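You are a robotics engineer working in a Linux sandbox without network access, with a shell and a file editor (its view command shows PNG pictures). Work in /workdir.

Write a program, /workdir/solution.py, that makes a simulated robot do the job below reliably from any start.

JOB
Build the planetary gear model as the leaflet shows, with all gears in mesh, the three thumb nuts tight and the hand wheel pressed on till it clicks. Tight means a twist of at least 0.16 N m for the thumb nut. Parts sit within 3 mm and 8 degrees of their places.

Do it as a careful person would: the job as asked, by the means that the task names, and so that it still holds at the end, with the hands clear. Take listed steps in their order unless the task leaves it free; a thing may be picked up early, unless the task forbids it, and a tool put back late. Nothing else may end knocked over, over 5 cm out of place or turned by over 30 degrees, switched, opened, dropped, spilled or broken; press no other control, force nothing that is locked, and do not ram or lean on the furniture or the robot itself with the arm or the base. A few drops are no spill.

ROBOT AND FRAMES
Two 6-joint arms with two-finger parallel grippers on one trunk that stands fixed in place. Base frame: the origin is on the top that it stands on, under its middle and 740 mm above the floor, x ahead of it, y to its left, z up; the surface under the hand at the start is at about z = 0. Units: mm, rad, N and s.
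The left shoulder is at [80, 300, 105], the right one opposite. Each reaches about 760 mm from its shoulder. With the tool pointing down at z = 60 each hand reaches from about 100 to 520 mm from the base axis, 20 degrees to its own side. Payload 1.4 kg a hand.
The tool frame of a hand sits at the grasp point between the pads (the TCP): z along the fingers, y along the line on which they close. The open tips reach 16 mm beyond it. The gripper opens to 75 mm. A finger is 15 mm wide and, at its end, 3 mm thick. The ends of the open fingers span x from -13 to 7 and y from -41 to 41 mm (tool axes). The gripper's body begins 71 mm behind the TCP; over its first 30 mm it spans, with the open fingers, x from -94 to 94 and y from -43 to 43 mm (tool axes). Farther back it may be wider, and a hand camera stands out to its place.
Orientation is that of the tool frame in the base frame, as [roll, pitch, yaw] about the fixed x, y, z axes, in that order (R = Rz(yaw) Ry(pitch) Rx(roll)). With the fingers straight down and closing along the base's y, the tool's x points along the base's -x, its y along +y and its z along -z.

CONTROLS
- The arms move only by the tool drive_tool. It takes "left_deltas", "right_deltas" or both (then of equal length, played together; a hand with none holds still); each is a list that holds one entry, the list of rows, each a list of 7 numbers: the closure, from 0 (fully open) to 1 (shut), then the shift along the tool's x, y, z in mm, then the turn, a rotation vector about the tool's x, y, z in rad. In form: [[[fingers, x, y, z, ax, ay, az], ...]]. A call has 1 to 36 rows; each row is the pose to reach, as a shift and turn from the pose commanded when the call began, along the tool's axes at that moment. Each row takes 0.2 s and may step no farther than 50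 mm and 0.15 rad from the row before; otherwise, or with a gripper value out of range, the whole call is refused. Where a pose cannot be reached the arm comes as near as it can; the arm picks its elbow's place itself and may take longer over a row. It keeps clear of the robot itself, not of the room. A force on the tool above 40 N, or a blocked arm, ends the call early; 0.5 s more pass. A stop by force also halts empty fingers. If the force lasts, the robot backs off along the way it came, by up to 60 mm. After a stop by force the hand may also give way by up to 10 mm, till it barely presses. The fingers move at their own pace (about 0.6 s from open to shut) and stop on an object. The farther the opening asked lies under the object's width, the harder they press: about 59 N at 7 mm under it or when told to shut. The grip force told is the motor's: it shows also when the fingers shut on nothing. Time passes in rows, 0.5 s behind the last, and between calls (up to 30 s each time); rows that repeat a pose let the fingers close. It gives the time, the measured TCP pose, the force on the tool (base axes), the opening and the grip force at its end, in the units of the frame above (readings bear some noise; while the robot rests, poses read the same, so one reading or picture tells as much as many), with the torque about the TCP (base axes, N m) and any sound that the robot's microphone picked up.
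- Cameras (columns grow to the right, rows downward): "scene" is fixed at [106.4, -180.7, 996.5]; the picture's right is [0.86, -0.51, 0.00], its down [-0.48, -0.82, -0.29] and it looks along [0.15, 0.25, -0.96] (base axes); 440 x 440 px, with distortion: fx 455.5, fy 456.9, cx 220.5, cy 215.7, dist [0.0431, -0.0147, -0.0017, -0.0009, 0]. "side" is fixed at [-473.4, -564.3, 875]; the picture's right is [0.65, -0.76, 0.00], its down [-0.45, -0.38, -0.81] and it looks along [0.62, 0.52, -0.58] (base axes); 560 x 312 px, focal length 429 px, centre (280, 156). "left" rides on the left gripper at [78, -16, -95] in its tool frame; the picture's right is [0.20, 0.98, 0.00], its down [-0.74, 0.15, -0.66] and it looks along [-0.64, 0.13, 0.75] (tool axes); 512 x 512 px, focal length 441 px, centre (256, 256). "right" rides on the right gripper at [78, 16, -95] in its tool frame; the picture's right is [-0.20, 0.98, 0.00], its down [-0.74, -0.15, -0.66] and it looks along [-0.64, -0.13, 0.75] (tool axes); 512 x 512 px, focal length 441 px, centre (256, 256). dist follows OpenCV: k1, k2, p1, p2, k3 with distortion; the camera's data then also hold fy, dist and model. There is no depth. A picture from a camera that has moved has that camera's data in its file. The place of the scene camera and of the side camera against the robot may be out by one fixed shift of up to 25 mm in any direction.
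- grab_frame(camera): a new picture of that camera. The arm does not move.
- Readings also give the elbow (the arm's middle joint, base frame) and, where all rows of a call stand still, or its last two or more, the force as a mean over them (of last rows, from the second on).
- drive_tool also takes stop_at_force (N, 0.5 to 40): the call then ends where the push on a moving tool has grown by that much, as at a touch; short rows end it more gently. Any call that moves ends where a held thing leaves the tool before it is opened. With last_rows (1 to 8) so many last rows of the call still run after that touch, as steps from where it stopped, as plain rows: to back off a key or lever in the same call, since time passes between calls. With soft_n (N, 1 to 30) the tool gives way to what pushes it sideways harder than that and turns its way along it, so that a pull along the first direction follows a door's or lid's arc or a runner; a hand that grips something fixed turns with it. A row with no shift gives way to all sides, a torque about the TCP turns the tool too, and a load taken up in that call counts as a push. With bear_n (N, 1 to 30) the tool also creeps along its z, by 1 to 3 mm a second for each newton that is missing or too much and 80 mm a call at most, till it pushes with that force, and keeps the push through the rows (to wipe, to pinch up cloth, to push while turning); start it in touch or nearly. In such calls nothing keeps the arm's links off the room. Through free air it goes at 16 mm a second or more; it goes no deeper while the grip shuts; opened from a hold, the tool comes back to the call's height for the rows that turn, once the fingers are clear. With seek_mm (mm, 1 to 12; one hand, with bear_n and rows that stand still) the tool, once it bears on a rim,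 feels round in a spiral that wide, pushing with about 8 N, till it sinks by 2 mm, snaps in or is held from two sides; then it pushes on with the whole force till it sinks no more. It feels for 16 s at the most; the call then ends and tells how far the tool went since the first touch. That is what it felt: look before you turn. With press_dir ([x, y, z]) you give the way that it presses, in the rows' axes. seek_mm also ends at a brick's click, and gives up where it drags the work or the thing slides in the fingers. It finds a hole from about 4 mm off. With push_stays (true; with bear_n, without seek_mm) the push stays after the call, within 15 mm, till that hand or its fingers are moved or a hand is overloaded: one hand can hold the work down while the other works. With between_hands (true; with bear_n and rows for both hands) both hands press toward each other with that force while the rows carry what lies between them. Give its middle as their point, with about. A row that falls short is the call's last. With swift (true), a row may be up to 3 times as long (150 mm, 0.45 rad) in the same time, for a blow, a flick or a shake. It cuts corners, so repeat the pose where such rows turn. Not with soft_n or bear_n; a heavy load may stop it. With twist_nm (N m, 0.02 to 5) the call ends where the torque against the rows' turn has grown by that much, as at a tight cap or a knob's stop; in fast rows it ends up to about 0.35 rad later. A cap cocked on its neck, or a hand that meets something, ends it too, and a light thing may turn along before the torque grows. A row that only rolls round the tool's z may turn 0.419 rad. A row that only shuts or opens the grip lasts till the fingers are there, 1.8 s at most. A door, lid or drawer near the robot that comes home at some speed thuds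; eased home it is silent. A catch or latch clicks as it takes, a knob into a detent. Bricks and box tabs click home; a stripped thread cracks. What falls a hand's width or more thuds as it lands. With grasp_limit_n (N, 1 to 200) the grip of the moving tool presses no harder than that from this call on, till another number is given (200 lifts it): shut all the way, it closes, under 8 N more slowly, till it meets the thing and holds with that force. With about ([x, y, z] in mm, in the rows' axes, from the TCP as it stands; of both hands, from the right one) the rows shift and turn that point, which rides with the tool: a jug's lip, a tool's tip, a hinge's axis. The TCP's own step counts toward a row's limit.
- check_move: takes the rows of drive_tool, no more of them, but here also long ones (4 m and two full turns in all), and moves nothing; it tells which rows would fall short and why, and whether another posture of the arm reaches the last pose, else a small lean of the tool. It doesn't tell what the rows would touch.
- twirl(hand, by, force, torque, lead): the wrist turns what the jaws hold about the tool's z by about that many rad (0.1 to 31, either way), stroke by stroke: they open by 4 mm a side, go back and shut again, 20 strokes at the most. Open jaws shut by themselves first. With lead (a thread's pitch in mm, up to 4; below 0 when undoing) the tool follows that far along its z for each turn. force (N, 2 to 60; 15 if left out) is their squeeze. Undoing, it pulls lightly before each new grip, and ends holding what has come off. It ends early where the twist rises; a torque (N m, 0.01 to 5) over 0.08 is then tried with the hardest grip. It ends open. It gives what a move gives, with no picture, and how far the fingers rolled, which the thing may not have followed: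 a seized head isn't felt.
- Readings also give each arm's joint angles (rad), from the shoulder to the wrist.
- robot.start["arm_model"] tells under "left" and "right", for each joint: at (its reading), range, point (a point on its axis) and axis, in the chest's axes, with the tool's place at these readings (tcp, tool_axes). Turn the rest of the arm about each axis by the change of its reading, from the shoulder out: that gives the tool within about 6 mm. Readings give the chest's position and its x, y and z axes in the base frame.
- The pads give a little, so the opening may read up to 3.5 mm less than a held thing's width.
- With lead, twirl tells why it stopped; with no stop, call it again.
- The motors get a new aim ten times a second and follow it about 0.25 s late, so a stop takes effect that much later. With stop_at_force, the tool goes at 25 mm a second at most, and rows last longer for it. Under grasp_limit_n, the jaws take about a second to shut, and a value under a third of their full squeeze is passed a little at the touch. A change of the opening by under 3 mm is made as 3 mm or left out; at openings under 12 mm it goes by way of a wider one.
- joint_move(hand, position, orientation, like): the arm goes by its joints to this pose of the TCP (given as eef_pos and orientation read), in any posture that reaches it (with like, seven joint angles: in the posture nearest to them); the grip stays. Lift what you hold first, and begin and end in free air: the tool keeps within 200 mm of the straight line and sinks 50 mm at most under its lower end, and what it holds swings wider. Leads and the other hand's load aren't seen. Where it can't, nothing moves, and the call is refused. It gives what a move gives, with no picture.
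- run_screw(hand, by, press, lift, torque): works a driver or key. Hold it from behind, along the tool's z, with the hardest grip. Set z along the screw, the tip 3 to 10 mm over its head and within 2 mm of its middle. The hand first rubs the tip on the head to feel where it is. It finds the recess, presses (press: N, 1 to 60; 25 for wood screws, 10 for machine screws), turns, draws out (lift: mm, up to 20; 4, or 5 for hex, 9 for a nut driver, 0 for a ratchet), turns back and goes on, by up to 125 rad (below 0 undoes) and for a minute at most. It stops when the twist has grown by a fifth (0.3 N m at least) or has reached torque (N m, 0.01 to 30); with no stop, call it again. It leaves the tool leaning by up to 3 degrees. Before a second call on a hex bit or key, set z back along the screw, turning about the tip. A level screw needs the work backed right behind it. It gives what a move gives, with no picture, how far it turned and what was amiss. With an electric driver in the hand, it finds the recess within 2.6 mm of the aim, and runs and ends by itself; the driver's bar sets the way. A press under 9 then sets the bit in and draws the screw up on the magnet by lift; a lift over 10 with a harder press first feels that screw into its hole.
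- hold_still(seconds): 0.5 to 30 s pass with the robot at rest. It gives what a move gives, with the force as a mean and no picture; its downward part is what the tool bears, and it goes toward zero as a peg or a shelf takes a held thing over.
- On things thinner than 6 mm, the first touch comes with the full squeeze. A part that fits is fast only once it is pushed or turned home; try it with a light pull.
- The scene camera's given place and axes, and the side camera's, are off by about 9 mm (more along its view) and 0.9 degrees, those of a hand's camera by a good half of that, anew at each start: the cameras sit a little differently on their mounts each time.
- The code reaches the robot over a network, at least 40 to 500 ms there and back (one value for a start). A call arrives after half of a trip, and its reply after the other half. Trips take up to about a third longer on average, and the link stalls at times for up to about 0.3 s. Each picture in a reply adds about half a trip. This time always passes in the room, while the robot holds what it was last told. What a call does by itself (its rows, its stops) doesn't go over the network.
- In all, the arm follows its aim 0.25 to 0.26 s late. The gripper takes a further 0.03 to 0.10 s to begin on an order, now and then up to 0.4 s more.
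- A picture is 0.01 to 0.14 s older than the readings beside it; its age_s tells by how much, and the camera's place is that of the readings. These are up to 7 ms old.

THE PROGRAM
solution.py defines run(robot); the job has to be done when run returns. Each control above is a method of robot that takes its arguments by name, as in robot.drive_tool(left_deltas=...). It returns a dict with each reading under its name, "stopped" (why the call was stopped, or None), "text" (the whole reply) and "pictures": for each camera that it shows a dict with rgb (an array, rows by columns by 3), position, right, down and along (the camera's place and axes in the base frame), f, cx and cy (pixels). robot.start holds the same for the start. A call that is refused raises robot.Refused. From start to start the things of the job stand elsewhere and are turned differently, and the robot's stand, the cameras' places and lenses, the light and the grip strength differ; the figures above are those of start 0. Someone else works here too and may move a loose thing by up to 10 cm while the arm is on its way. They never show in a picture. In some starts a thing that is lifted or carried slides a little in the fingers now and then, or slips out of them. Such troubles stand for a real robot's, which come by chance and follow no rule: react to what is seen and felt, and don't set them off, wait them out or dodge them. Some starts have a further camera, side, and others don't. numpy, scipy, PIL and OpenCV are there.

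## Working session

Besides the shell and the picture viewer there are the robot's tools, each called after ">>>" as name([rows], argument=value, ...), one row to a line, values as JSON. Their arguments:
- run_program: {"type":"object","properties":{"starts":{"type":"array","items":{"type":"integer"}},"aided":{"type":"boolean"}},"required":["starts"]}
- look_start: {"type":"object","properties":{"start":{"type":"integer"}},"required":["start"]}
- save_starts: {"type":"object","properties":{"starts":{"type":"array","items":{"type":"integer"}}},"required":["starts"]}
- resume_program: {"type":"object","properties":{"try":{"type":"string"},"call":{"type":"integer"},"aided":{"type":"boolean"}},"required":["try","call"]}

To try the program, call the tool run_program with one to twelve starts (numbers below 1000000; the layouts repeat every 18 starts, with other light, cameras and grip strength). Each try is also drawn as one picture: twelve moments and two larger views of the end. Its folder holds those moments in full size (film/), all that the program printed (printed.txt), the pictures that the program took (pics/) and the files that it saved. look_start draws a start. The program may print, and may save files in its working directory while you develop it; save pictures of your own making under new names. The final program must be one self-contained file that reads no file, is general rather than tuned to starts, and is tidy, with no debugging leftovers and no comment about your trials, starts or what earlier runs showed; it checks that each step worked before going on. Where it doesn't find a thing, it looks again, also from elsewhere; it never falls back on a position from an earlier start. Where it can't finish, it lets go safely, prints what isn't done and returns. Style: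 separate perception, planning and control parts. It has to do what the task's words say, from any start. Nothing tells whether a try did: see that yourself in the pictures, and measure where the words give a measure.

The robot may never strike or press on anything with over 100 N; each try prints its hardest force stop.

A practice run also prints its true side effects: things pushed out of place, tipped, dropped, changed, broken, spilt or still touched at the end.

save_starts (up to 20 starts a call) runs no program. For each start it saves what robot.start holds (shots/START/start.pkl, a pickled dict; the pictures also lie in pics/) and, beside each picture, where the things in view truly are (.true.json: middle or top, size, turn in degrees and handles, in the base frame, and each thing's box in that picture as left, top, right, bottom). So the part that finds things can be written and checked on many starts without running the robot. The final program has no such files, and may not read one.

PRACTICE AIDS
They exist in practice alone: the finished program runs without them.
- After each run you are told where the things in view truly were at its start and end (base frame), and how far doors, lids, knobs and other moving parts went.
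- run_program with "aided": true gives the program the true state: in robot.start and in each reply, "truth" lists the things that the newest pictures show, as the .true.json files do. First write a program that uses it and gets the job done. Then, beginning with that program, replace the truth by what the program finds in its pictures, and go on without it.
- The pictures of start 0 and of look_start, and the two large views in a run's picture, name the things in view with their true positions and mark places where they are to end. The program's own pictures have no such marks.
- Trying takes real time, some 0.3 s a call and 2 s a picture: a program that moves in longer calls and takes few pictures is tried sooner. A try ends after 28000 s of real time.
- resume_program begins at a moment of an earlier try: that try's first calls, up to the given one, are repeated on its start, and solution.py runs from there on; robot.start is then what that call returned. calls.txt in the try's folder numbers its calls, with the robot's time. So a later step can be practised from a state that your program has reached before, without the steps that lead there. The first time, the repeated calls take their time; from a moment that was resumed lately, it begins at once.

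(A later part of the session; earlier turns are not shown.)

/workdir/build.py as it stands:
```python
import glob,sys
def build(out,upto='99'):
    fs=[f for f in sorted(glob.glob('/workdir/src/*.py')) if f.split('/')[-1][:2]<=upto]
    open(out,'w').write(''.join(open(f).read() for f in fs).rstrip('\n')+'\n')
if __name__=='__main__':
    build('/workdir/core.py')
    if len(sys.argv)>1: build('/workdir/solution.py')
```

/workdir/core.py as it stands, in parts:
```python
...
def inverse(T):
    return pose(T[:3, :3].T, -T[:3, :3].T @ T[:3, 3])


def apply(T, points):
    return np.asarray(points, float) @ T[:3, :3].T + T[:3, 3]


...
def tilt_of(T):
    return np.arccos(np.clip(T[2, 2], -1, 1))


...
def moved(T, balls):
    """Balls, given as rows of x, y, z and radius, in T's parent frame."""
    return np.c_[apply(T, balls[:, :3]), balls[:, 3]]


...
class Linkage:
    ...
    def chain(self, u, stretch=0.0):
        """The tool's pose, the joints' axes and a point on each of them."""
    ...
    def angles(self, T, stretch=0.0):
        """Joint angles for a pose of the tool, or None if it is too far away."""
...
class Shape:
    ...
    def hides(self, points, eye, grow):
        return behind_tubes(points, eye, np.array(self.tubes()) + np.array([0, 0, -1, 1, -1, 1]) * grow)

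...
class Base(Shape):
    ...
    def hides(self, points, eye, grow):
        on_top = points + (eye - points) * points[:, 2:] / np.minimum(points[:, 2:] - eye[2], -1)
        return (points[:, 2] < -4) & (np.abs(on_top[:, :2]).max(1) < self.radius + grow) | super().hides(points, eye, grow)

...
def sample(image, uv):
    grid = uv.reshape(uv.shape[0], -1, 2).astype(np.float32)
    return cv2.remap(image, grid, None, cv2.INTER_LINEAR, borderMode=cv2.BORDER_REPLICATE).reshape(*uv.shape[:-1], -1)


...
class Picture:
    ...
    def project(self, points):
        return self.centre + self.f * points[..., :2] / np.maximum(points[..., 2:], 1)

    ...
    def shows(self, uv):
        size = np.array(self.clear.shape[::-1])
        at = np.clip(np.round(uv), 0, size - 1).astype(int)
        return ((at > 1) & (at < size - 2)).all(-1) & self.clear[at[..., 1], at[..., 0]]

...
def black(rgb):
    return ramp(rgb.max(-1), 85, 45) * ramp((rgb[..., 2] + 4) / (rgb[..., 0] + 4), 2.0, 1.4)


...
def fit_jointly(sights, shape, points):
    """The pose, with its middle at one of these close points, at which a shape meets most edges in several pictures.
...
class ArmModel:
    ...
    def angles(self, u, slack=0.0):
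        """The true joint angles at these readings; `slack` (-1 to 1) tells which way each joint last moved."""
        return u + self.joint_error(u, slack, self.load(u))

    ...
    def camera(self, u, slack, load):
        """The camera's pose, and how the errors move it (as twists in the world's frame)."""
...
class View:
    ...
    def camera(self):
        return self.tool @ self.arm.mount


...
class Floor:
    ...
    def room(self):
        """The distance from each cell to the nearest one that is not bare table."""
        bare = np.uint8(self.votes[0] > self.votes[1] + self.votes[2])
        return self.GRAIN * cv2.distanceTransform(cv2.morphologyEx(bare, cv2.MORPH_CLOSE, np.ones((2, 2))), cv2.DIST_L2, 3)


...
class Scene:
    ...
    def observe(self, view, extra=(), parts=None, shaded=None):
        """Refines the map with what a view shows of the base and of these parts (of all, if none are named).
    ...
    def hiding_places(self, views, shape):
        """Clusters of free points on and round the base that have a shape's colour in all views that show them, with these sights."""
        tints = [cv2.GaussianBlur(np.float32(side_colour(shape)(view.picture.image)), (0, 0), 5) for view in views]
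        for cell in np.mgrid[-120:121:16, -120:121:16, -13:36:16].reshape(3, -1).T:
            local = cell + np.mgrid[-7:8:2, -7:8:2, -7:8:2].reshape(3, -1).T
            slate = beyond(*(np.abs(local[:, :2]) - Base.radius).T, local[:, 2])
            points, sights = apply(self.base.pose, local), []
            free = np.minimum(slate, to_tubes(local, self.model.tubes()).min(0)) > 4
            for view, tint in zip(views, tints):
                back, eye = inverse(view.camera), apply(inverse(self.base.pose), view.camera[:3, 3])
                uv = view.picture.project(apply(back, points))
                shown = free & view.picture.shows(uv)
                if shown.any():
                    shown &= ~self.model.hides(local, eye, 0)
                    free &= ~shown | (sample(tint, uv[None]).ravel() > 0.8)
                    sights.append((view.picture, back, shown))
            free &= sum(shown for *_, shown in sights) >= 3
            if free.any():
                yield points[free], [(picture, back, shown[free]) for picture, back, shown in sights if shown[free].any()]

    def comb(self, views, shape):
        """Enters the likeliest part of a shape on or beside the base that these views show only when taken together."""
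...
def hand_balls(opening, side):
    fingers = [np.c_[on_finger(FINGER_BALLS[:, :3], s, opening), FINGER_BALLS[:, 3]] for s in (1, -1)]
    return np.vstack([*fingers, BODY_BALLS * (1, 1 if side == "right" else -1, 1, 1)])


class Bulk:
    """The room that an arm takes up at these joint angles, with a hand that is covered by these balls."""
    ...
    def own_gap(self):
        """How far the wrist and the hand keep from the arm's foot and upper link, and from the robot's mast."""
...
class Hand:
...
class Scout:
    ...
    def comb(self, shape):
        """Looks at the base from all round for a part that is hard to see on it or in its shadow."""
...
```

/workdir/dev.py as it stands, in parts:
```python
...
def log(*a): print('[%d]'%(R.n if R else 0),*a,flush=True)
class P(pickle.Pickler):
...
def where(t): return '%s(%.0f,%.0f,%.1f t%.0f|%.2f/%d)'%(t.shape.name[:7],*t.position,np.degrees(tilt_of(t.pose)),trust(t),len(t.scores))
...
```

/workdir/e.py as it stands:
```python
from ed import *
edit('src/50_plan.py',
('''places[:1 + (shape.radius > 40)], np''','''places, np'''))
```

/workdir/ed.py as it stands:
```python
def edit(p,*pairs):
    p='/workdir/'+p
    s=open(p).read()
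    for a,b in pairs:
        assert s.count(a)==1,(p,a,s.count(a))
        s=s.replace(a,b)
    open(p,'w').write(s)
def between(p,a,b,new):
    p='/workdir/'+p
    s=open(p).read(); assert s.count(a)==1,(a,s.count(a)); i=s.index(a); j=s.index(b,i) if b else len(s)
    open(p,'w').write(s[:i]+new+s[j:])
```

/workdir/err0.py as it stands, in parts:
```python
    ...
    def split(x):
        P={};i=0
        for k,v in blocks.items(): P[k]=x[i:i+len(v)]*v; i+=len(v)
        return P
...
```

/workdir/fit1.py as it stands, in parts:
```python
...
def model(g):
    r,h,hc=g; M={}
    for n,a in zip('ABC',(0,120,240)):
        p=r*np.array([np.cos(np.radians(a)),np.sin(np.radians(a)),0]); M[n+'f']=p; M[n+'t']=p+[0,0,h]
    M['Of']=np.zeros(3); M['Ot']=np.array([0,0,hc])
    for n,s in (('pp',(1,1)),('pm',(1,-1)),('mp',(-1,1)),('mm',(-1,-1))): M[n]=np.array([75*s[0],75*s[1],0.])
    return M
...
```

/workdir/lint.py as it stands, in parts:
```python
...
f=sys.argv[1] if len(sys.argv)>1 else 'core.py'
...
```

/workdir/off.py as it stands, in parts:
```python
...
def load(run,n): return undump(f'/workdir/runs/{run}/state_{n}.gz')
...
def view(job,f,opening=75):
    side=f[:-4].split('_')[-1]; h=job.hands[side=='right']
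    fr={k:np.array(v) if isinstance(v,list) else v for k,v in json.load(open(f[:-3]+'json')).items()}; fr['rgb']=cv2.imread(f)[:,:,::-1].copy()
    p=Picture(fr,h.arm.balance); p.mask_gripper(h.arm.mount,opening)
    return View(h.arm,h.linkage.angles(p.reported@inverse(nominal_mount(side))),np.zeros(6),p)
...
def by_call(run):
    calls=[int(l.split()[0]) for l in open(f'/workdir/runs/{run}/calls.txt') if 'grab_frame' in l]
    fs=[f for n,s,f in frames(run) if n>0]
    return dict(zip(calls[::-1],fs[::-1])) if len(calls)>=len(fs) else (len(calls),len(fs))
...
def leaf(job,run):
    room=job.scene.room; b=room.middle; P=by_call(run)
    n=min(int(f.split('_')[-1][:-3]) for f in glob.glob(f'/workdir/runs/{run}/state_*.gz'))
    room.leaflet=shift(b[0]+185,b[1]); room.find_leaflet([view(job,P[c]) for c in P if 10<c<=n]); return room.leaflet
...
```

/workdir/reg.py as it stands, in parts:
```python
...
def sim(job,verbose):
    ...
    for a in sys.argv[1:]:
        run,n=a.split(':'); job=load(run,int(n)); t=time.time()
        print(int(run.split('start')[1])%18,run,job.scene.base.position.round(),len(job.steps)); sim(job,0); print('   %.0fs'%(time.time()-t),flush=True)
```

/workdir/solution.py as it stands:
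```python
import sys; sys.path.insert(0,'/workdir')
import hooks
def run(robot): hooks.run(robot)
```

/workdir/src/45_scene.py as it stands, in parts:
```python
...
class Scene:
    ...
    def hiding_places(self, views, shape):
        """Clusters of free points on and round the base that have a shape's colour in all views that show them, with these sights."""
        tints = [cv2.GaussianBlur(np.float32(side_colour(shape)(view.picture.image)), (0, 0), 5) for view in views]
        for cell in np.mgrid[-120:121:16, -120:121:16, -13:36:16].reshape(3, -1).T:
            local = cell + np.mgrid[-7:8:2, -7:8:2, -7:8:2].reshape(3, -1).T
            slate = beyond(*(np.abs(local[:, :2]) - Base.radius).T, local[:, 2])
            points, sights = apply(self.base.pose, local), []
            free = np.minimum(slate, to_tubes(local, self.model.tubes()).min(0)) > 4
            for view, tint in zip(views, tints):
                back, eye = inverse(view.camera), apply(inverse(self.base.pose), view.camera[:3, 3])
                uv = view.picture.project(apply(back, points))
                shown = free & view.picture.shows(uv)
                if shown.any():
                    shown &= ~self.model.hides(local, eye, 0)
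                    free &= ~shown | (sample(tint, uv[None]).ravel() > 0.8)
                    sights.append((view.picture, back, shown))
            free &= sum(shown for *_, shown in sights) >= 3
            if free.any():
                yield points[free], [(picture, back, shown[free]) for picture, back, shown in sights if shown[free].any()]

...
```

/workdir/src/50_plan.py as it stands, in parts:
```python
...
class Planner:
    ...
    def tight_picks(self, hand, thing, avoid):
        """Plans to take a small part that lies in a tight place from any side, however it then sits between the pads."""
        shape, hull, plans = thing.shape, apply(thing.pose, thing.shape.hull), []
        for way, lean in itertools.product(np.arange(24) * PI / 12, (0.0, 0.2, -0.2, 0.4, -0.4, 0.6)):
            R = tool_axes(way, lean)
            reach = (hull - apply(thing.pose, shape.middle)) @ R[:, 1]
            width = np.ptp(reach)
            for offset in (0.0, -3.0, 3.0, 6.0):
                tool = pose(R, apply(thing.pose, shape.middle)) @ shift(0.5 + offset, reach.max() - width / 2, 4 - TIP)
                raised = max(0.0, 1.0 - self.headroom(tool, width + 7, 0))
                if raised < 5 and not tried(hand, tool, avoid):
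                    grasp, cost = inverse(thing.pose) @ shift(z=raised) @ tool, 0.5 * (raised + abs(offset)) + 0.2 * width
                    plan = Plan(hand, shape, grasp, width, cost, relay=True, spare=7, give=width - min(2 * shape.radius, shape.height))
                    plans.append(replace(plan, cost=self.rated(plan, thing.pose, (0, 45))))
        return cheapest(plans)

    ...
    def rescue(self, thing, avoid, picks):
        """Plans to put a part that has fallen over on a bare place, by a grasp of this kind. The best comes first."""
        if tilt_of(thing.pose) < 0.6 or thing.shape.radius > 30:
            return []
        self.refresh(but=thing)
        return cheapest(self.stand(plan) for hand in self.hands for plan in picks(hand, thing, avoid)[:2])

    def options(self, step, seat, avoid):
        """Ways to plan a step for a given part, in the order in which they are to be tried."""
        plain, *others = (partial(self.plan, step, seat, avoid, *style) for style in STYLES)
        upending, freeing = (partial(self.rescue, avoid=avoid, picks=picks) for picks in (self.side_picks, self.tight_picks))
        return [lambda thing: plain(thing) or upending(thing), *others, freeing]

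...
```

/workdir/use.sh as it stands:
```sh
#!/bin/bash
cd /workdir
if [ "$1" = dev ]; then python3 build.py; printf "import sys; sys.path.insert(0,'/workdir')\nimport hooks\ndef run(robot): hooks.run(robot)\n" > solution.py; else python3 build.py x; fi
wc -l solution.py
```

```bash
cd /workdir; cat r1.txt; grep -v "  move\|look \| held" runs/051_start161/log.txt | cut -c1-260 | head -90
```

```text
050_start161 spacer tight 0 fails []
050_start161 bearing tight 1 fails [([-80.0, -4.0, -14.0], 90), ([-18.0, -91.0, -21.0], 0)]
050_start161 sun gear tight 0 fails []
050_start161 planet gear tight 0 fails []
050_start161 sleeve tight 2 fails []
050_start154 spacer tight 3 fails []
050_start154 bearing tight 0 fails []
050_start154 sun gear tight 1 fails []
050_start154 planet gear tight 0 fails []
050_start154 sleeve tight 0 fails []
050_start154 thumb nut tight 2 fails []
050_start155 spacer tight 1 fails []
050_start155 bearing tight 0 fails [([-105.0, -90.0, -22.0], 0)]
050_start155 sun gear tight 0 fails []
050_start155 planet gear tight 1 fails []
050_start155 sleeve tight 0 fails []
050_start155 thumb nut tight 1 fails []
050_start155 hand wheel tight 0 fails []
050_start159 spacer tight 2 fails []
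050_start159 bearing tight 0 fails []
050_start159 sun gear tight 0 fails []
050_start159 planet gear tight 0 fails []
050_start159 sleeve tight 1 fails [([-41.0, 14.0, 7.0], 90)]
050_start159 thumb nut tight 1 fails [([25.0, -28.0, 10.0], 0)]
050_start159 hand wheel tight 1 fails []
[516] resumed /workdir/runs/050_start161/state_516.gz
[516] ##### recover sleeve on post 2 [ 357.2  -119.05  118.43] t=0 cpu=1 real=833 mem=91
[519]   grip 75.0  F[ 0.1 -0.6  0. ] T[0.   0.02 0.01] w75.1
[520]   grip 75.0  F[-0.7 -0.3 -0.1] T[ 0.02  0.02 -0.02] w75.1
[522]  ONPIN sleeve None 0.10 seen 0.52
[524]  ONPIN sleeve None 0.11 seen 0.49
[526]  ONPIN sleeve None 0.19 seen 0.53
[526] search (array([ 357.2 , -119.05,  118.43]),) ['sleeve']
[528] confirm sleeve(338,-209,4.9 t25|0.04/1)
[534]   ->
[536] confirm sleeve(361,-143,8.6 t77|0.01/1)
[542]   ->
[546] confirm sleeve(350,-153,-0.4 t39|0.02/1)
[552]   ->
[554] confirm sleeve(340,-165,15.8 t71|0.06/1)
[560]   ->
[564] confirm sleeve(336,-162,15.9 t88|0.04/1) sleeve(295,-144,51.8 t59|0.05/1)
[576]   ->
[578] confirm sleeve(336,-333,-0.5 t27|0.05/1)
[584]   ->
[596] confirm sleeve(503,-508,9.5 t73|0.01/1)
[602]   ->
[607] confirm sleeve(229,-47,12.5 t48|0.12/1) sleeve(318,24,7.8 t59|0.09/1)
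[621]   ->
[623] confirm sleeve(363,333,7.3 t61|0.27/1)
[629]   ->
[631] confirm sleeve(318,337,3.8 t65|0.19/1)
[637]   -> sleeve(327,342,-6.3 t65|0.01/4)
[639] confirm sleeve(513,-503,5.7 t90|0.08/1) sleeve(413,-432,5.7 t83|0.20/1) sleeve(572,-545,4.7 t81|0.22/1)
[657]   ->
[663] confirm sleeve(259,-671,5.7 t38|0.02/1)
[669]   ->
[672] confirm sleeve(315,337,11.1 t80|0.09/1) sleeve(560,326,9.9 t90|0.04/1)
[684]   ->
[687] confirm sleeve(46,-664,8.4 t37|0.03/1)
[693]   ->
[696] confirm sleeve(302,356,20.7 t90|0.03/1)
[702]   ->
[704] confirm sleeve(311,358,20.0 t85|0.22/1)
[710]   ->
[712] confirm sleeve(324,464,2.7 t104|0.04/1) sleeve(298,624,4.7 t42|0.07/1)
[724]   ->
[726] confirm sleeve(106,675,14.0 t90|0.06/1) sleeve(161,525,8.3 t53|0.08/1) sleeve(182,649,3.2 t62|0.11/1)
[744]   ->
[744] ##### recovered bridge(417,104,19.8 t0|8.40/35) hand wh(413,-389,5.8 t0|6.19/21) sleeve(391,-327,6.1 t0|5.69/26) thumb n(452,-208,5.8 t0|6.20/33) thumb n(451,-268,5.8 t0|5.95/33) thumb n(426,-442,0.6 t6|6.23/28)
[744] ===== sleeve on post 2  t=1108 cpu=61 real=1156 mem=231
[744] take right sleeve(391,-327,6.1 t0|5.69/26) cost 3.2  tilt 0.00
[746]   grip 65.0  F[-0.5  0.3 -0.1] T[-0.02  0.02  0.02] w65.1
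[751]   grip 23.0  F[-2.4 -0.6 -0.2] T[-0.01 -0.03 -0.01] w23.2
[755]   grip 0.0  F[-0.1 -0.1  0.3] T[0.   0.02 0.  ] w11.9
[769]   press 7 6.3s F[1.4 0.2 7.4] T[-0.03 -0.07 -0.01] w11.9 (-17.72 30.74 14.44 | 0.2 0.1 14.9)
[770]   grip 19.9  F[ 0.  -0.5  0.2] T[0.01 0.02 0.01] w20.0
[772]  ONPIN sleeve z 14.65 (seat 15) 0.67 seen 0.46
[772]  mounted sun gear 0.73 seen 0.92 (-0.05 -0.13 0.00 | -0.2 0.3 0.3) z 8.00 yaw -0.5
[772]  mounted planet gear 0.86 seen 0.25 (-0.13 0.11 -0.00 | -0.1 -0.0 0.0) z 8.00 yaw -13.0
[772]  mounted planet gear 0.74 seen 0.63 (0.32 -0.04 -0.08 | -0.0 0.1 -0.2) z 7.92 yaw 14.4
[772]  mounted planet gear 0.73 seen 0.78 (0.06 0.17 -0.09 | 0.1 -0.0 -0.2) z 7.91 yaw -13.0
[772] ===== sleeve on post 2 placed z 14.65 t=1147 cpu=63 real=1229 mem=250
[772] ===== sleeve on post 3  t=1147 cpu=63 real=1229 mem=250
[772] TROUBLE ('no sleeve is to be seen',) <- build advance bring choose
sleeve on post 3: no sleeve is to be seen
[772] ##### recover sleeve on post 3 None t=1147 cpu=63 real=1229 mem=250
[775]   grip 75.0  F[ 0.4  0.7 -0.5] T[-0.01  0.    0.  ] w74.5
[777]  ONPIN sleeve None 0.11 seen 0.51
[779]  ONPIN sleeve None 0.12 seen 0.53
[781]  ONPIN sleeve None 0.13 seen 0.51
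[781] search (None,) ['sleeve']
[786] confirm sleeve(315,358,13.5 t85|0.22/1) sleeve(236,534,5.0 t75|0.04/1) sleeve(235,567,10.0 t75|0.01/1) sleeve(236,640,7.8 t74|0.22/1)
[810]   ->
[818] confirm sleeve(231,-35,12.2 t48|0.02/1) sleeve(331,21,7.1 t60|0.03/1)
[832]   ->
[834] confirm sleeve(124,669,17.0 t90|0.09/1)
[840]   ->
[847] confirm sleeve(333,-166,14.7 t63|0.05/1)
[853]   -> sleeve(347,-151,5.9 t88|0.03/4)
[855] confirm sleeve(340,-162,12.1 t87|0.05/1) sleeve(296,-145,50.2 t58|0.04/1)
[867]   -> sleeve(347,-151,6.2 t89|0.51/11)
[867] ##### recovered bridge(417,104,19.8 t0|10.35/43) hand wh(413,-389,5.8 t0|6.73/23) sleeve(347,-151,6.2 t89|0.51/11) thumb n(452,-208,5.7 t0|7.34/40) thumb n(451,-268,5.8 t0|7.04/39) thumb n(426,-442,0.7 t6|6.65/30)
[867] ===== sleeve on post 3  t=1305 cpu=85 real=1372 mem=261
[867] take right sleeve(347,-151,6.2 t89|0.51/11) cost 19.4 RELAY [204.86   5.4   14.95] t122 w22 tilt 0.20
[872]   grip 29.1  F[-0.4  0.2  1.5] T[-0.03  0.02  0.04] w28.9
[875]   grip 0.0  F[ 0.7 -0.5  0.5] T[-0.01 -0.03  0.04] w20.8
[876] set_down [204.86   5.4   14.95] 19.4143884792059
[881]   grip 28.8  F[-0.6 -0.9  0.1] T[-0.01  0.02 -0.03] w28.6
[884]   grip 75.0  F[ 0.   0.2 -0.2] T[ 0.    0.03 -0.01] w75.1
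[884] search (array([204.93,   6.19,  14.85]),) ['sleeve']
[887] confirm sleeve(192,-4,2.5 t89|0.10/1)
[894]   -> sleeve(191,-2,6.3 t89|0.29/5)
[894] take left sleeve(191,-2,6.3 t89|0.29/5) cost 13.5 RELAY [193.47 183.47  19.01] t167 w13 tilt 0.75
[900]   grip 23.0  F[ 1.1  1.4 -1.1] T[ 0.    0.   -0.02] w23.2
```

```bash
cd /workdir && grep -n "COMB" -A16 runs/050_start161/log.txt | grep -v " look " | cut -c1-200 | head -20; cat > o41.py <<'EOF'
from off import *
import re
run='050_start161'; job=load(run,746); sc=job.scene; leaf(job,run); P=by_call(run)
c0=int(re.findall(r'\[(\d+)\] COMB',open(f'runs/{run}/log.txt').read())[0])
V=[view(job,P[c]) for c in sorted(P) if c>c0][:12]
for v in V: sc.observe(v,parts=[])
true=np.array([353.7,-145.7,6.8]); t=time.time()
for v in V:
    tint=cv2.GaussianBlur(np.float32(black(v.picture.image)),(0,0),5); uv=v.picture.project(apply(inverse(v.camera),true))
    print(uv.round(),v.picture.shows(uv),sc.model.hides(apply(inverse(sc.base.pose),true[None]),apply(inverse(sc.base.pose),v.camera[:3,3]),0),sample(tint,uv[None,None]).round(2).ravel())
S=sorted((fit_jointly(s,SLEEVE,p) for p,s in sc.hiding_places(V,SLEEVE)),key=lambda s:-s[0])
for k,(s,T) in enumerate(S):
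    m=apply(T,SLEEVE.middle)
    if k<12 or norm(m-true)<8: print(k,'%.3f'%s,m.round(),round(np.degrees(tilt_of(T))),'%.0f'%norm(m-true))
print(len(S),time.time()-t)
sc.comb(V,SLEEVE); print([where(t) for t in sc.parts if t.shape is SLEEVE],sc.dim)
EOF
python3 o41.py
```

```text
784:[872] COMB sleeve
797-[899] search (None, (0.8, -0.8)) ['sleeve']
800-[904] confirm sleeve(299,546,6.2 t81|0.08/1) sleeve(405,345,7.2 t90|0.05/1)
--
1098:[1387] COMB sleeve
1111-[1414] confirm sleeve(343,-138,5.2 t53|0.00/0)
--
1447:[1963] COMB sleeve
1460-[1990] search (array([245.88, -73.35,  10.29]), (0.8, -0.8)) ['sleeve']
--
1776:[2515] COMB sleeve
1789-[2542] search (None, (0.8, -0.8)) ['sleeve']
--
2295:[3321] COMB sleeve
2308-[3348] search (array([ 347.16, -151.82,    6.62]), (0.8, -0.8)) ['sleeve']
2310-[3350] confirm sleeve(333,-211,2.6 t14|0.01/1) sleeve(307,-123,48.3 t48|0.12/1)
[118. 204.] True [False] [0.73]
[138.  63.] True [False] [1.]
[309. -27.] False [False] [1.]
[273. 352.] True [ True] [0.05]
[ 94. 315.] False [ True] [0.33]
[-64. 157.] False [False] [0.26]
[158. 327.] False [False] [0.86]
[ 26. 196.] True [False] [0.46]
[ 41. -71.] False [False] [0.03]
[269. 257.] True [False] [0.75]
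[199. 218.] True [False] [0.52]
[182. 139.] True [False] [0.45]
0 0.331 [297. -43.  39.] 36 122
1 0.330 [ 350. -152.    5.] 36 8
2 0.309 [331. -76.  41.] 36 81
3 0.309 [282. -29.  43.] 18 141
4 0.301 [333. -76.  45.] 54 82
5 0.298 [299. -44.  35.] 54 119
6 0.284 [295. -57.  41.] 54 112
7 0.282 [281. -35.  45.] 36 137
8 0.279 [339. -77.  35.] 54 76
9 0.277 [ 339. -141.   19.] 54 19
10 0.270 [ 347. -140.   21.] 72 16
11 0.269 [320. -80.  35.] 90 79
39 12.375986576080322
[] []
```

```bash
cd /workdir && sed -i 's/\.ravel() > 0\.8)/.ravel() > 0.35)/' core.py && python3 o41.py | tail -18; ./use.sh dev; grep -l COMB runs/*/log.txt
```

```text
[ 41. -71.] False [False] [0.03]
[269. 257.] True [False] [0.75]
[199. 218.] True [False] [0.52]
[182. 139.] True [False] [0.45]
0 0.440 [ 355. -145.    5.] 90 2
1 0.360 [359. -81.  39.] 36 72
2 0.355 [ 357. -147.    5.] 90 4
3 0.337 [359. -81.  35.] 36 71
4 0.333 [297. -43.  39.] 36 122
5 0.331 [335. -72.  45.] 90 85
6 0.327 [335. -74.  45.] 54 83
7 0.323 [319. -74.  49.] 90 90
8 0.323 [339. -42.  45.] 72 111
9 0.319 [362. -33.  35.] 36 116
10 0.319 [282. -27.  45.] 54 143
11 0.316 [315. -74.  49.] 54 92
112 28.15725827217102
['sleeve(361,-139,7.4 t98|0.00/0)'] [array([ 354.4 , -145.14,    6.25])]
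3 solution.py
runs/050_start144/log.txt
runs/050_start154/log.txt
runs/050_start161/log.txt
```

```bash
cd /workdir && cat > e1.py <<'EOF'
from ed import *
edit('src/45_scene.py',('.ravel() > 0.8)','.ravel() > 0.35)'))
edit('src/50_plan.py',('''        """Plans to put a part that has fallen over on a bare place, by a grasp of this kind. The best comes first."""
        if tilt_of(thing.pose) < 0.6 or thing.shape.radius > 30:
            return []
''','''        """Plans to put a small part on a bare place, by a grasp of this kind. The best comes first."""
        if thing.shape.radius > 30:
            return []
'''),
('''        return [lambda thing: plain(thing) or upending(thing), *others, freeing]''',
 '''        return [lambda thing: plain(thing) or (upending(thing) if tilt_of(thing.pose) > 0.6 else []), *others, freeing]'''),
('"""Plans to take a small part that lies in a tight place from any side, however it then sits between the pads."""',
 '"""Plans to take a part out of a tight place from any side, however it then sits between the pads."""'))
edit('reg.py',("job=load(run,int(n)); t=time.time()","job=load(run,int(n) or min(int(f.split('_')[-1][:-3]) for f in glob.glob(f'runs/{run}/state_*.gz'))); leaf(job,run); t=time.time()"))
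EOF
python3 e1.py; ./use.sh dev; python3 lint.py; grep -n COMB -A14 runs/050_start144/log.txt | grep -v " look " | cut -c1-200
(timeout 400 python3 reg.py 050_start144:0 050_start146:0 050_start151:0 050_start154:0 045_start138:0 > r1.txt 2>&1 &); timeout 400 python3 reg.py 050_start159:0 050_start160:0 050_start161:0 045_start134:0 050_start149:0 > r2.txt 2>&1; sleep 5; cat r1.txt r2.txt | grep -v " no:"
```

```text
3 solution.py
unused globals set()
unknown attrs {'grab_frame', 'Refused', 'start', 'hold_still', 'drive_tool', '__dict__'}
unused attrs {'y', 'k'}
long lines []
938:[978] COMB thumb nut
951-[1002] search (array([215.88, -34.35,  14.71]), (0.8, -0.8)) ['thumb nut']
0 050_start144 [327. 147.  25.] 20
  
   spL:1.8 spL:2.0 spL:2.5 spR:3.3 beL:2.6 beL:3.0 beR:3.9 suL:2.0 plL:1.6 plL:1.4 plL:11.3>/w50/G1 plL:1.5 riL:1.5 slL:3.5 slL:4.4 slR:4.9 brL:1.9 thR:5.6> thL:1.9 [22] thR:5.7> thL:1.8 [22] thR:11.5>/w34 thL:1.9 [22] haR:6.4> haL:2.4
   20s
2 050_start146 [325.  50.  25.] 20
  
   spR:2.4 spL:2.5 spR:2.6 spR:2.1 beR:3.4 beR:3.1 beR:2.7 suL:2.4 plL:2.0 plL:1.8 plL:2.2 riL:1.4 slR:4.3 slR:3.9 slR:3.4/w65 brL:2.2 thR:3.5 [22] thR:3.1 [22] thR:2.7 [22] haR:2.6
   12s
7 050_start151 [255. 133.  25.] 20
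  
   spL:1.9 spL:2.3 spR:5.1> spL:1.8 spR:2.5 beL:2.5 beL:2.9 beR:3.1 suL:1.8 plL:1.6 plL:1.7 plL:2.3 riL:1.6 slL:3.2 slL:3.6 slR:3.8 brL:1.8 thL:2.7 [22] thL:3.6 [22] thR:2.7 [22] haR:3.1
   16s
10 050_start154 [317. 142.  25.] 20
  
   spL:1.9 spL:2.3 spL:3.0 spR:3.2 beL:2.9 beL:3.2 beR:3.8 suL:2.1 plL:1.7 plL:2.1 plL:3.0 riL:1.6 slL:4.8 slR:5.2> slL:2.9 
  FAIL sleeve on post 3 no sleeve is to be seen []
 brL:2.0 thL:3.5 [22] thR:5.8> thL:1.9 [22] thR:3.5 [22] haR:5.2> haL:2.5
   17s
15 050_start159 [281. 206.  25.] 20
  
   spL:1.8 spL:1.8 spL:2.0 spL:2.2 beL:2.6 beL:2.7 beL:3.0 suL:7.5>/G-8 suL:2.0 plL:1.6 plL:1.8 plL:2.6 riL:1.8 slL:3.2 slL:3.5 slL:4.0 brL:1.9 thL:2.6 [22] thL:3.0 [22] thL:3.7 [22] haL:3.6
   17s
16 050_start160 [315. -60.  25.] 20
  
   spR:1.7 spR:1.9 spR:1.9 spR:1.8 beR:2.5 beR:2.5 beR:2.4 suL:3.9/G3 plL:3.0 plL:2.1 plL:3.7 riL:2.0 slR:3.2 slR:3.1 slR:3.0/w65 brL:2.6 thR:2.4 [22] thR:2.4 [22] thR:2.2 [22] haR:2.4
   12s
17 050_start161 [318. -55.  25.] 20
  
   spR:1.8 spR:2.0 spR:1.9 spR:1.8 beR:2.6 beR:2.5 beR:2.4 suR:2.3 plL:3.1 plL:2.1 plL:3.8 riL:2.1 slR:3.3 slR:3.2 slR:3.0/w65 brL:2.6 thR:2.6 [22] thR:2.5 [22] thR:3.2 [22] haR:2.4
   12s
8 045_start134 [338. -49.  25.] 20
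  
   spR:2.0 spR:2.3 spR:2.0 spR:1.9 beR:2.8 beR:2.6 beR:2.5 suR:2.2 plL:3.2 plL:2.1 plL:3.7/G6 riL:2.1 slR:3.5 slR:3.3 slR:3.1/w65 brL:2.8 thR:2.5 [22] thR:2.6 [22] thR:7.3> thR:2.0 [22] haR:2.4
   12s
5 050_start149 [335.  30.  25.] 20
  
   spR:2.4 spR:2.5 spR:2.5 spR:2.0 beR:3.1 beR:3.1 beR:2.6 suL:4.6/G4 plL:2.3 plL:2.1 plL:3.1 riL:2.1 slR:4.0 slR:3.9 slR:3.4 brL:2.4 thR:3.0 [22] thR:3.2 [22] thR:3.3 [22] haR:2.5
   13s
```

```bash
cd /workdir && grep -n "lacking" -B12 runs/050_start154/log.txt | cut -c1-330 | head -24; cat > o42.py <<'EOF'
from off import *
import reg
run='050_start159'; job=load(run,min(int(f.split('_')[-1][:-3]) for f in glob.glob(f'runs/{run}/state_*.gz'))); leaf(job,run)
f0=Hand.follow
def follow(h,path,**o):
    U=[u for u in map(h.linkage.angles,path) if u is not None]; g=[h.gap(u) for u in U]
    if min(g)<3:
        u=U[int(np.argmin(g))]; hb=hand_balls(h.opening,h.side); laden=np.r_[hb,np.pad(h.rim(),((0,0),(0,1)))]
        r,t=Bulk(h.linkage,u,hb),Bulk(h.linkage,h.arm.angles(u),laden)
        print([x.name for x in traceback.extract_stack()[-4:-1]],h.load and h.load.shape.name,h.opening,np.round(g),h.linkage.chain(u)[0][:3,3].round(),round(r.own_gap()),round(t.own_gap()),round(h.room.gap(moved(h.arm.stand,t.balls))))
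    return f0(h,path,**o)
Hand.follow=follow
print([where(t) for t in job.scene.parts if t.shape is SUN])
del job.steps[8:]; reg.sim(job,0)
EOF
python3 o42.py; grep -n "take.*sun" -A14 runs/050_start159/log.txt | cut -c1-200 | head -40
```

```text
5-[152] confirm sleeve(283,-297,3.0 t38|0.07/1)
6-[158]   -> spacer(287,-288,0.5 t0|1.35/7)
7-[160] confirm sleeve(114,716,16.8 t89|0.03/1) sleeve(201,715,17.3 t96|0.10/1)
8-[172]   ->
9-[192] confirm sleeve(349,250,5.3 t72|0.15/1)
10-[198]   ->
11-[206] confirm sleeve(372,342,8.9 t74|0.02/1)
12-[212]   -> planet (380,329,5.9 t0|2.98/12)
13-[219] confirm sleeve(518,-224,-4.1 t41|0.24/1) sleeve(509,-225,3.7 t40|0.03/1)
14-[231]   ->
15-[233] confirm sleeve(381,64,9.4 t47|0.00/1)
16-[240]   ->
17:[244] base (317.11 142.01 25.29 | 0.0 0.3 7.4) bench [  5.76 415.93  88.64] 4.0 lacking ['sleeve'] bearing(343,-6,13.9 t0|2.93/25) bearing(343,-65,14.2 t0|2.63/19) bearing(343,-125,14.4 t0|3.22/20) bridge(419,307,19.6 t0|3.96/18) hand wh(425,-186,6.1 t0|4.56/20) planet (380,329,5.9 t0|3.50/14) planet (295,421,6.2 t0|2.42/14) 
['sun gea(71,426,-0.2 t0|0.70/3)']
  
   l no:[] bv 6 cam [62, 15, 15, 52, 38]
   r no:[(320,-20),(220,-35),(150,85),(120,55),(120,5),(120,-45),(120,60)] bv 6 cam [59, 11, 11, 51, 33]
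['clear_off', 'rise', 'move'] sun gear 15.8 [-8. -8. -8. -8.] [ 70. 432.  64.] 8 -8 174
['<module>', 'sim', 'travel'] sun gear 15.8 [  0.  26.  26.  27.  39.  55.  63.  71.  79.  87.  95. 103. 109. 115. 121. 126. 131. 136. 141. 111.  73.  70.  70.  70.  68.] [ 70. 432.  90.] 15 0 178
   spL:1.8 spL:1.8 spL:2.0 spL:2.2 beL:2.6 beL:2.7 beL:3.0 suL:7.5>/G-8 suL:2.0
267:[368] take left sun gea(72,426,-0.2 t0|0.70/3) cost 7.5 RELAY [138.  -4.   0.] t0 w29 tilt 0.20
268-[369]   grip 75.0  F[0.5 0.4 0.5] T[-0.01  0.    0.02] w75.0
269-[371] look left jit (-0.01 -0.01 0.01 | 0.0 0.1 0.0) BASE -1.00 sun :0.64
270-[372]   move [-1.  -0.1 -0.8] F [-0.7 -0.8  0. ]
271-[373] look left jit (-0.04 -0.18 0.32 | 0.0 -0.0 0.0) BASE -1.00 sun :0.69
272-[374]   grip 39.5  F[0.2 0.8 0.4] T[0.01 0.02 0.04] w39.9
273-[375]   move [-0.4  0.8  1.7] F [0.3 0.  1. ]
274-[376]   move [-0.3 -0.4  0.2] F [-0.1  0.5 -0.1]
275-[377]   grip 0.0  F[ 1.3 -0.3  1.5] T[-0.03  0.02 -0.01] w28.3
276-[378]   move [ 0.2  0.7 -1.7] F [ 0.6  0.7 -0.5] (-211.17 218.99 12.73 | 0.4 0.1 15.4)
277-[378] set_down [138.  -4.   0.] 7.463557299589359
278-[380] look left jit (0.00 0.00 0.00 | 0.0 0.0 0.0) BASE -1.00 
279-[380]  held 0.32 seen 0.96 (-0.31 -2.10 -0.34 | 1.6 0.1 3.2) part in base (-145.67 -210.93 -0.41 | 1.3 -1.8 -87.0)
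280-[381]   move [ 0.4 -0.4  2.9] F [-0.2  1.4  0.9] (-142.73 -211.61 -15.51 | -0.4 0.2 -88.8)
281-[382]   move [-0.6 -0.1  1.5] F [ 2.5 -1.1  8.4] (-143.69 -210.94 -24.30 | -0.8 0.2 -89.9)
--
284:[384] take left sun gea(137,-4,0.0 t0|1.00/1) cost 1.7  tilt 0.00
285-[386]   grip 75.0  F[ 0.5 -2.   0.4] T[-0.04  0.    0.02] w75.0
286-[388] look left jit (0.01 -0.03 0.03 | 0.0 0.0 -0.0) BASE -1.00 sun :0.61
287-[389]   move [ 1.9 -1.4 -0.9] F [ 0.6 -0.5  1.3]
288-[390] look left jit (-0.11 -0.56 -0.08 | 0.0 0.0 0.0) BASE -1.00 sun :0.60
289-[391]   grip 25.8  F[-0.5 -0.7 -0.1] T[ 0.01 -0.01  0.01] w26.2
290-[392]   move [0.5 0.2 0.2] F [ 0.  -0.7  0. ]
291-[393]   move [-1.6 -0.4  0.2] F [-0.2  0.4  0.5]
292-[394]   grip 0.0  F[ 0.5 -0.4  2.6] T[0.   0.04 0.03] w14.7
293-[395]   move [ 1.4  0.4 -1.3] F [-0.3  0.5 -1.6] (-140.14 -210.16 16.95 | -0.4 -2.3 -90.7)
294-[397] look left jit (-0.10 0.10 1.05 | 0.3 0.1 0.0) BASE 0.47 
295-[397]  held 0.72 seen 0.66 (0.00 0.00 0.00 | 0.0 0.0 0.0) part in base (2.17 1.43 62.83 | -0.9 1.1 -0.5)
296-[398]   move [-0.7 -1.1 -0.6] F [-0.6 -0.1  0.1] (-0.63 -1.49 36.39 | -0.6 -0.0 0.0)
297-[399]   move [-0.5  0.1 -0.1] F [ 0.2 -0.5  0.1] (-0.47 0.31 30.93 | 0.3 -0.0 -0.1)
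298-[400] look left jit (0.13 -0.36 0.04 | -0.1 0.0 -0.1) BASE 0.57 
```

```bash
cd /workdir && grep -n "lacking" runs/050_start154/log.txt | cut -c330-1200; grep -n "sleeve" runs/050_start154/log.txt | grep -v "ONPIN\|lacking" | cut -c1-240 | head -50; grep -c "lacking \[\]" runs/0{44,45,50}*/log.txt | grep ":0"; ls runs/050_start154 | grep -v state
```

```text
 planet (294,493,6.1 t0|1.44/9) ring ge(423,443,5.6 t0|4.01/16) sleeve(401,-65,6.0 t0|3.20/22) sleeve(401,-125,6.3 t0|3.40/26) spacer(285,-6,6.1 t0|4.09/19) spacer(285,-66,6.4 t0|2.71/14) spacer(286,-126,6.5 t0|2.00/9) spacer(287,-287,0.5 t0|1.74/9) sun gea(231,407,4.2 t11|2.07/8) thumb n(460,-5,5.2 t0|2.29/16) thumb n(461,-124,5.8 t0|3.53/26) thumb n(460,-65,5.5 t0|2.52/18)
2:[87] confirm thumb n(461,-4,4.9 t0|0.10/1) bearing(343,-66,14.0 t0|0.55/5) sleeve(401,-65,5.9 t0|0.48/3) hand wh(425,-187,6.1 t0|0.53/2) bearing(343,-126,14.4 t0|0.53/3) thumb n(461,-125,5.8 t0|0.20/2) thumb n(461,-65,5.5 t0|0.34/3) sleev
3:[150]   -> thumb n(460,-5,5.4 t0|1.60/11) bearing(343,-65,14.2 t0|2.18/16) sleeve(401,-65,5.9 t0|2.73/18) bearing(343,-125,14.4 t0|2.97/17) sleeve(401,-125,6.3 t0|2.90/21) planet (294,421,6.1 t0|1.54/8) spacer(286,-126,6.5 t0|1.78/8) spac
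4:[150] search () ['sleeve']
5:[152] confirm sleeve(283,-297,3.0 t38|0.07/1)
7:[160] confirm sleeve(114,716,16.8 t89|0.03/1) sleeve(201,715,17.3 t96|0.10/1)
9:[192] confirm sleeve(349,250,5.3 t72|0.15/1)
11:[206] confirm sleeve(372,342,8.9 t74|0.02/1)
13:[219] confirm sleeve(518,-224,-4.1 t41|0.24/1) sleeve(509,-225,3.7 t40|0.03/1)
15:[233] confirm sleeve(381,64,9.4 t47|0.00/1)
458:[560] ===== sleeve on post 1  t=1099 cpu=135 real=1719 mem=447
459:[560] take left sleeve(401,-65,6.0 t0|3.82/26) cost 4.1  tilt 0.40
487:[582] ===== sleeve on post 1 placed z 14.38 t=1140 cpu=138 real=1820 mem=447
488:[582] ===== sleeve on post 2  t=1140 cpu=138 real=1821 mem=447
489:[582] take right sleeve(401,-125,6.2 t0|4.64/33) cost 5.1 RELAY [198.   2.   0.] t0 w13 tilt 0.01
506:[599] take left sleeve(197,2,0.0 t0|1.00/1) cost 2.2  tilt 0.00
538:[625] ===== sleeve on post 2 placed z 14.44 t=1222 cpu=140 real=1957 mem=447
539:[625] ===== sleeve on post 3  t=1222 cpu=140 real=1957 mem=447
540:[625] TROUBLE ('no sleeve is to be seen',) <- build advance bring choose
541:sleeve on post 3: no sleeve is to be seen
542:[625] ##### recover sleeve on post 3 None t=1222 cpu=141 real=1957 mem=447
552:[636] search (None,) ['sleeve']
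555:[642] confirm sleeve(342,-7,10.0 t61|0.03/1) sleeve(152,293,4.6 t83|0.03/1)
564:[658] confirm sleeve(116,716,16.8 t89|0.03/1)
571:[670] confirm sleeve(347,535,9.6 t61|0.06/1)
581:[689] confirm sleeve(350,-0,1.3 t50|0.01/1)
587:[698] confirm sleeve(224,3,8.8 t69|0.10/1) sleeve(296,61,7.3 t62|0.19/1) sleeve(336,123,27.7 t44|0.00/1) sleeve(282,73,29.9 t62|0.03/1)
600:[722]   -> sleeve(303,56,-0.9 t66|0.08/8)
602:[724] confirm sleeve(275,122,51.9 t89|0.15/1)
610:[737] confirm sleeve(516,-224,-2.8 t41|0.22/1)
614:[743]   -> sleeve(515,-224,-0.1 t0|0.14/4)
619:[752] ##### recovered bridge(419,307,19.8 t0|3.75/25) hand wh(426,-186,5.9 t0|5.99/27) sleeve(305,55,-3.7 t66|0.08/10) sleeve(515,-224,-0.1 t0|0.14/4) thumb n(460,-5,5.4 t0|5.22/38) thumb n(461,-124,5.7 t0|5.17/38) thumb n(461,-64,5.6 t
620:[752] ===== sleeve on post 3  t=1472 cpu=171 real=2229 mem=447
621:[752] take right sleeve(515,-224,-0.1 t0|0.14/4) cost 4.2  tilt 0.40
632:[763] TROUBLE ('the sleeve has slipped from the fingers', array([ 482.79, -114.9 ,  120.27])) <- build advance bring mount travel follow note
633:sleeve on post 3: the sleeve has slipped from the fingers
634:[763] ##### recover sleeve on post 3 [ 482.79 -114.9   120.27] t=1492 cpu=171 real=2271 mem=447
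636:[766] search (array([ 482.79, -114.9 ,  120.27]),) ['sleeve']
639:[770] confirm sleeve(563,-194,11.9 t45|0.02/1)
646:[780] confirm sleeve(341,-14,11.6 t36|0.08/1) sleeve(345,-67,-3.4 t25|0.00/1)
655:[794] confirm sleeve(575,-193,-1.7 t89|0.03/1)
659:[800]   -> sleeve(566,-194,5.7 t91|0.02/4)
663:[807] confirm sleeve(305,60,10.3 t69|0.12/1)
669:[816] confirm sleeve(351,0,0.8 t51|0.03/1)
677:[831] confirm sleeve(334,123,29.1 t44|0.08/1)
690:[857] confirm sleeve(340,-4,10.8 t61|0.04/1) sleeve(248,268,4.0 t88|0.13/1) sleeve(243,66,5.7 t44|0.05/1)
704:[883] confirm sleeve(304,590,12.5 t57|0.01/1)
710:[891] confirm sleeve(118,710,19.7 t89|0.02/1)
715:[897] ##### recovered bridge(419,307,19.8 t0|3.27/29) hand wh(426,-186,5.9 t0|8.46/40) sleeve(566,-194,6.0 t91|0.01/5) thumb n(460,-5,5.4 t0|7.51/55) thumb n(461,-124,5.7 t0|6.90/51) thumb n(461,-64,5.6 t0|5.64/44)
716:[897] ===== sleeve on post 3  t=1744 cpu=205 real=2540 mem=447
717:[897] take right sleeve(566,-194,6.0 t91|0.01/5) cost 17.9 RELAY [ 195.6  -173.85   18.7 ] t148 w13 tilt 0.40
runs/050_start154/log.txt:0
calls.txt
film
film.png
log.txt
ov
pics
printed.txt
solution.py
```

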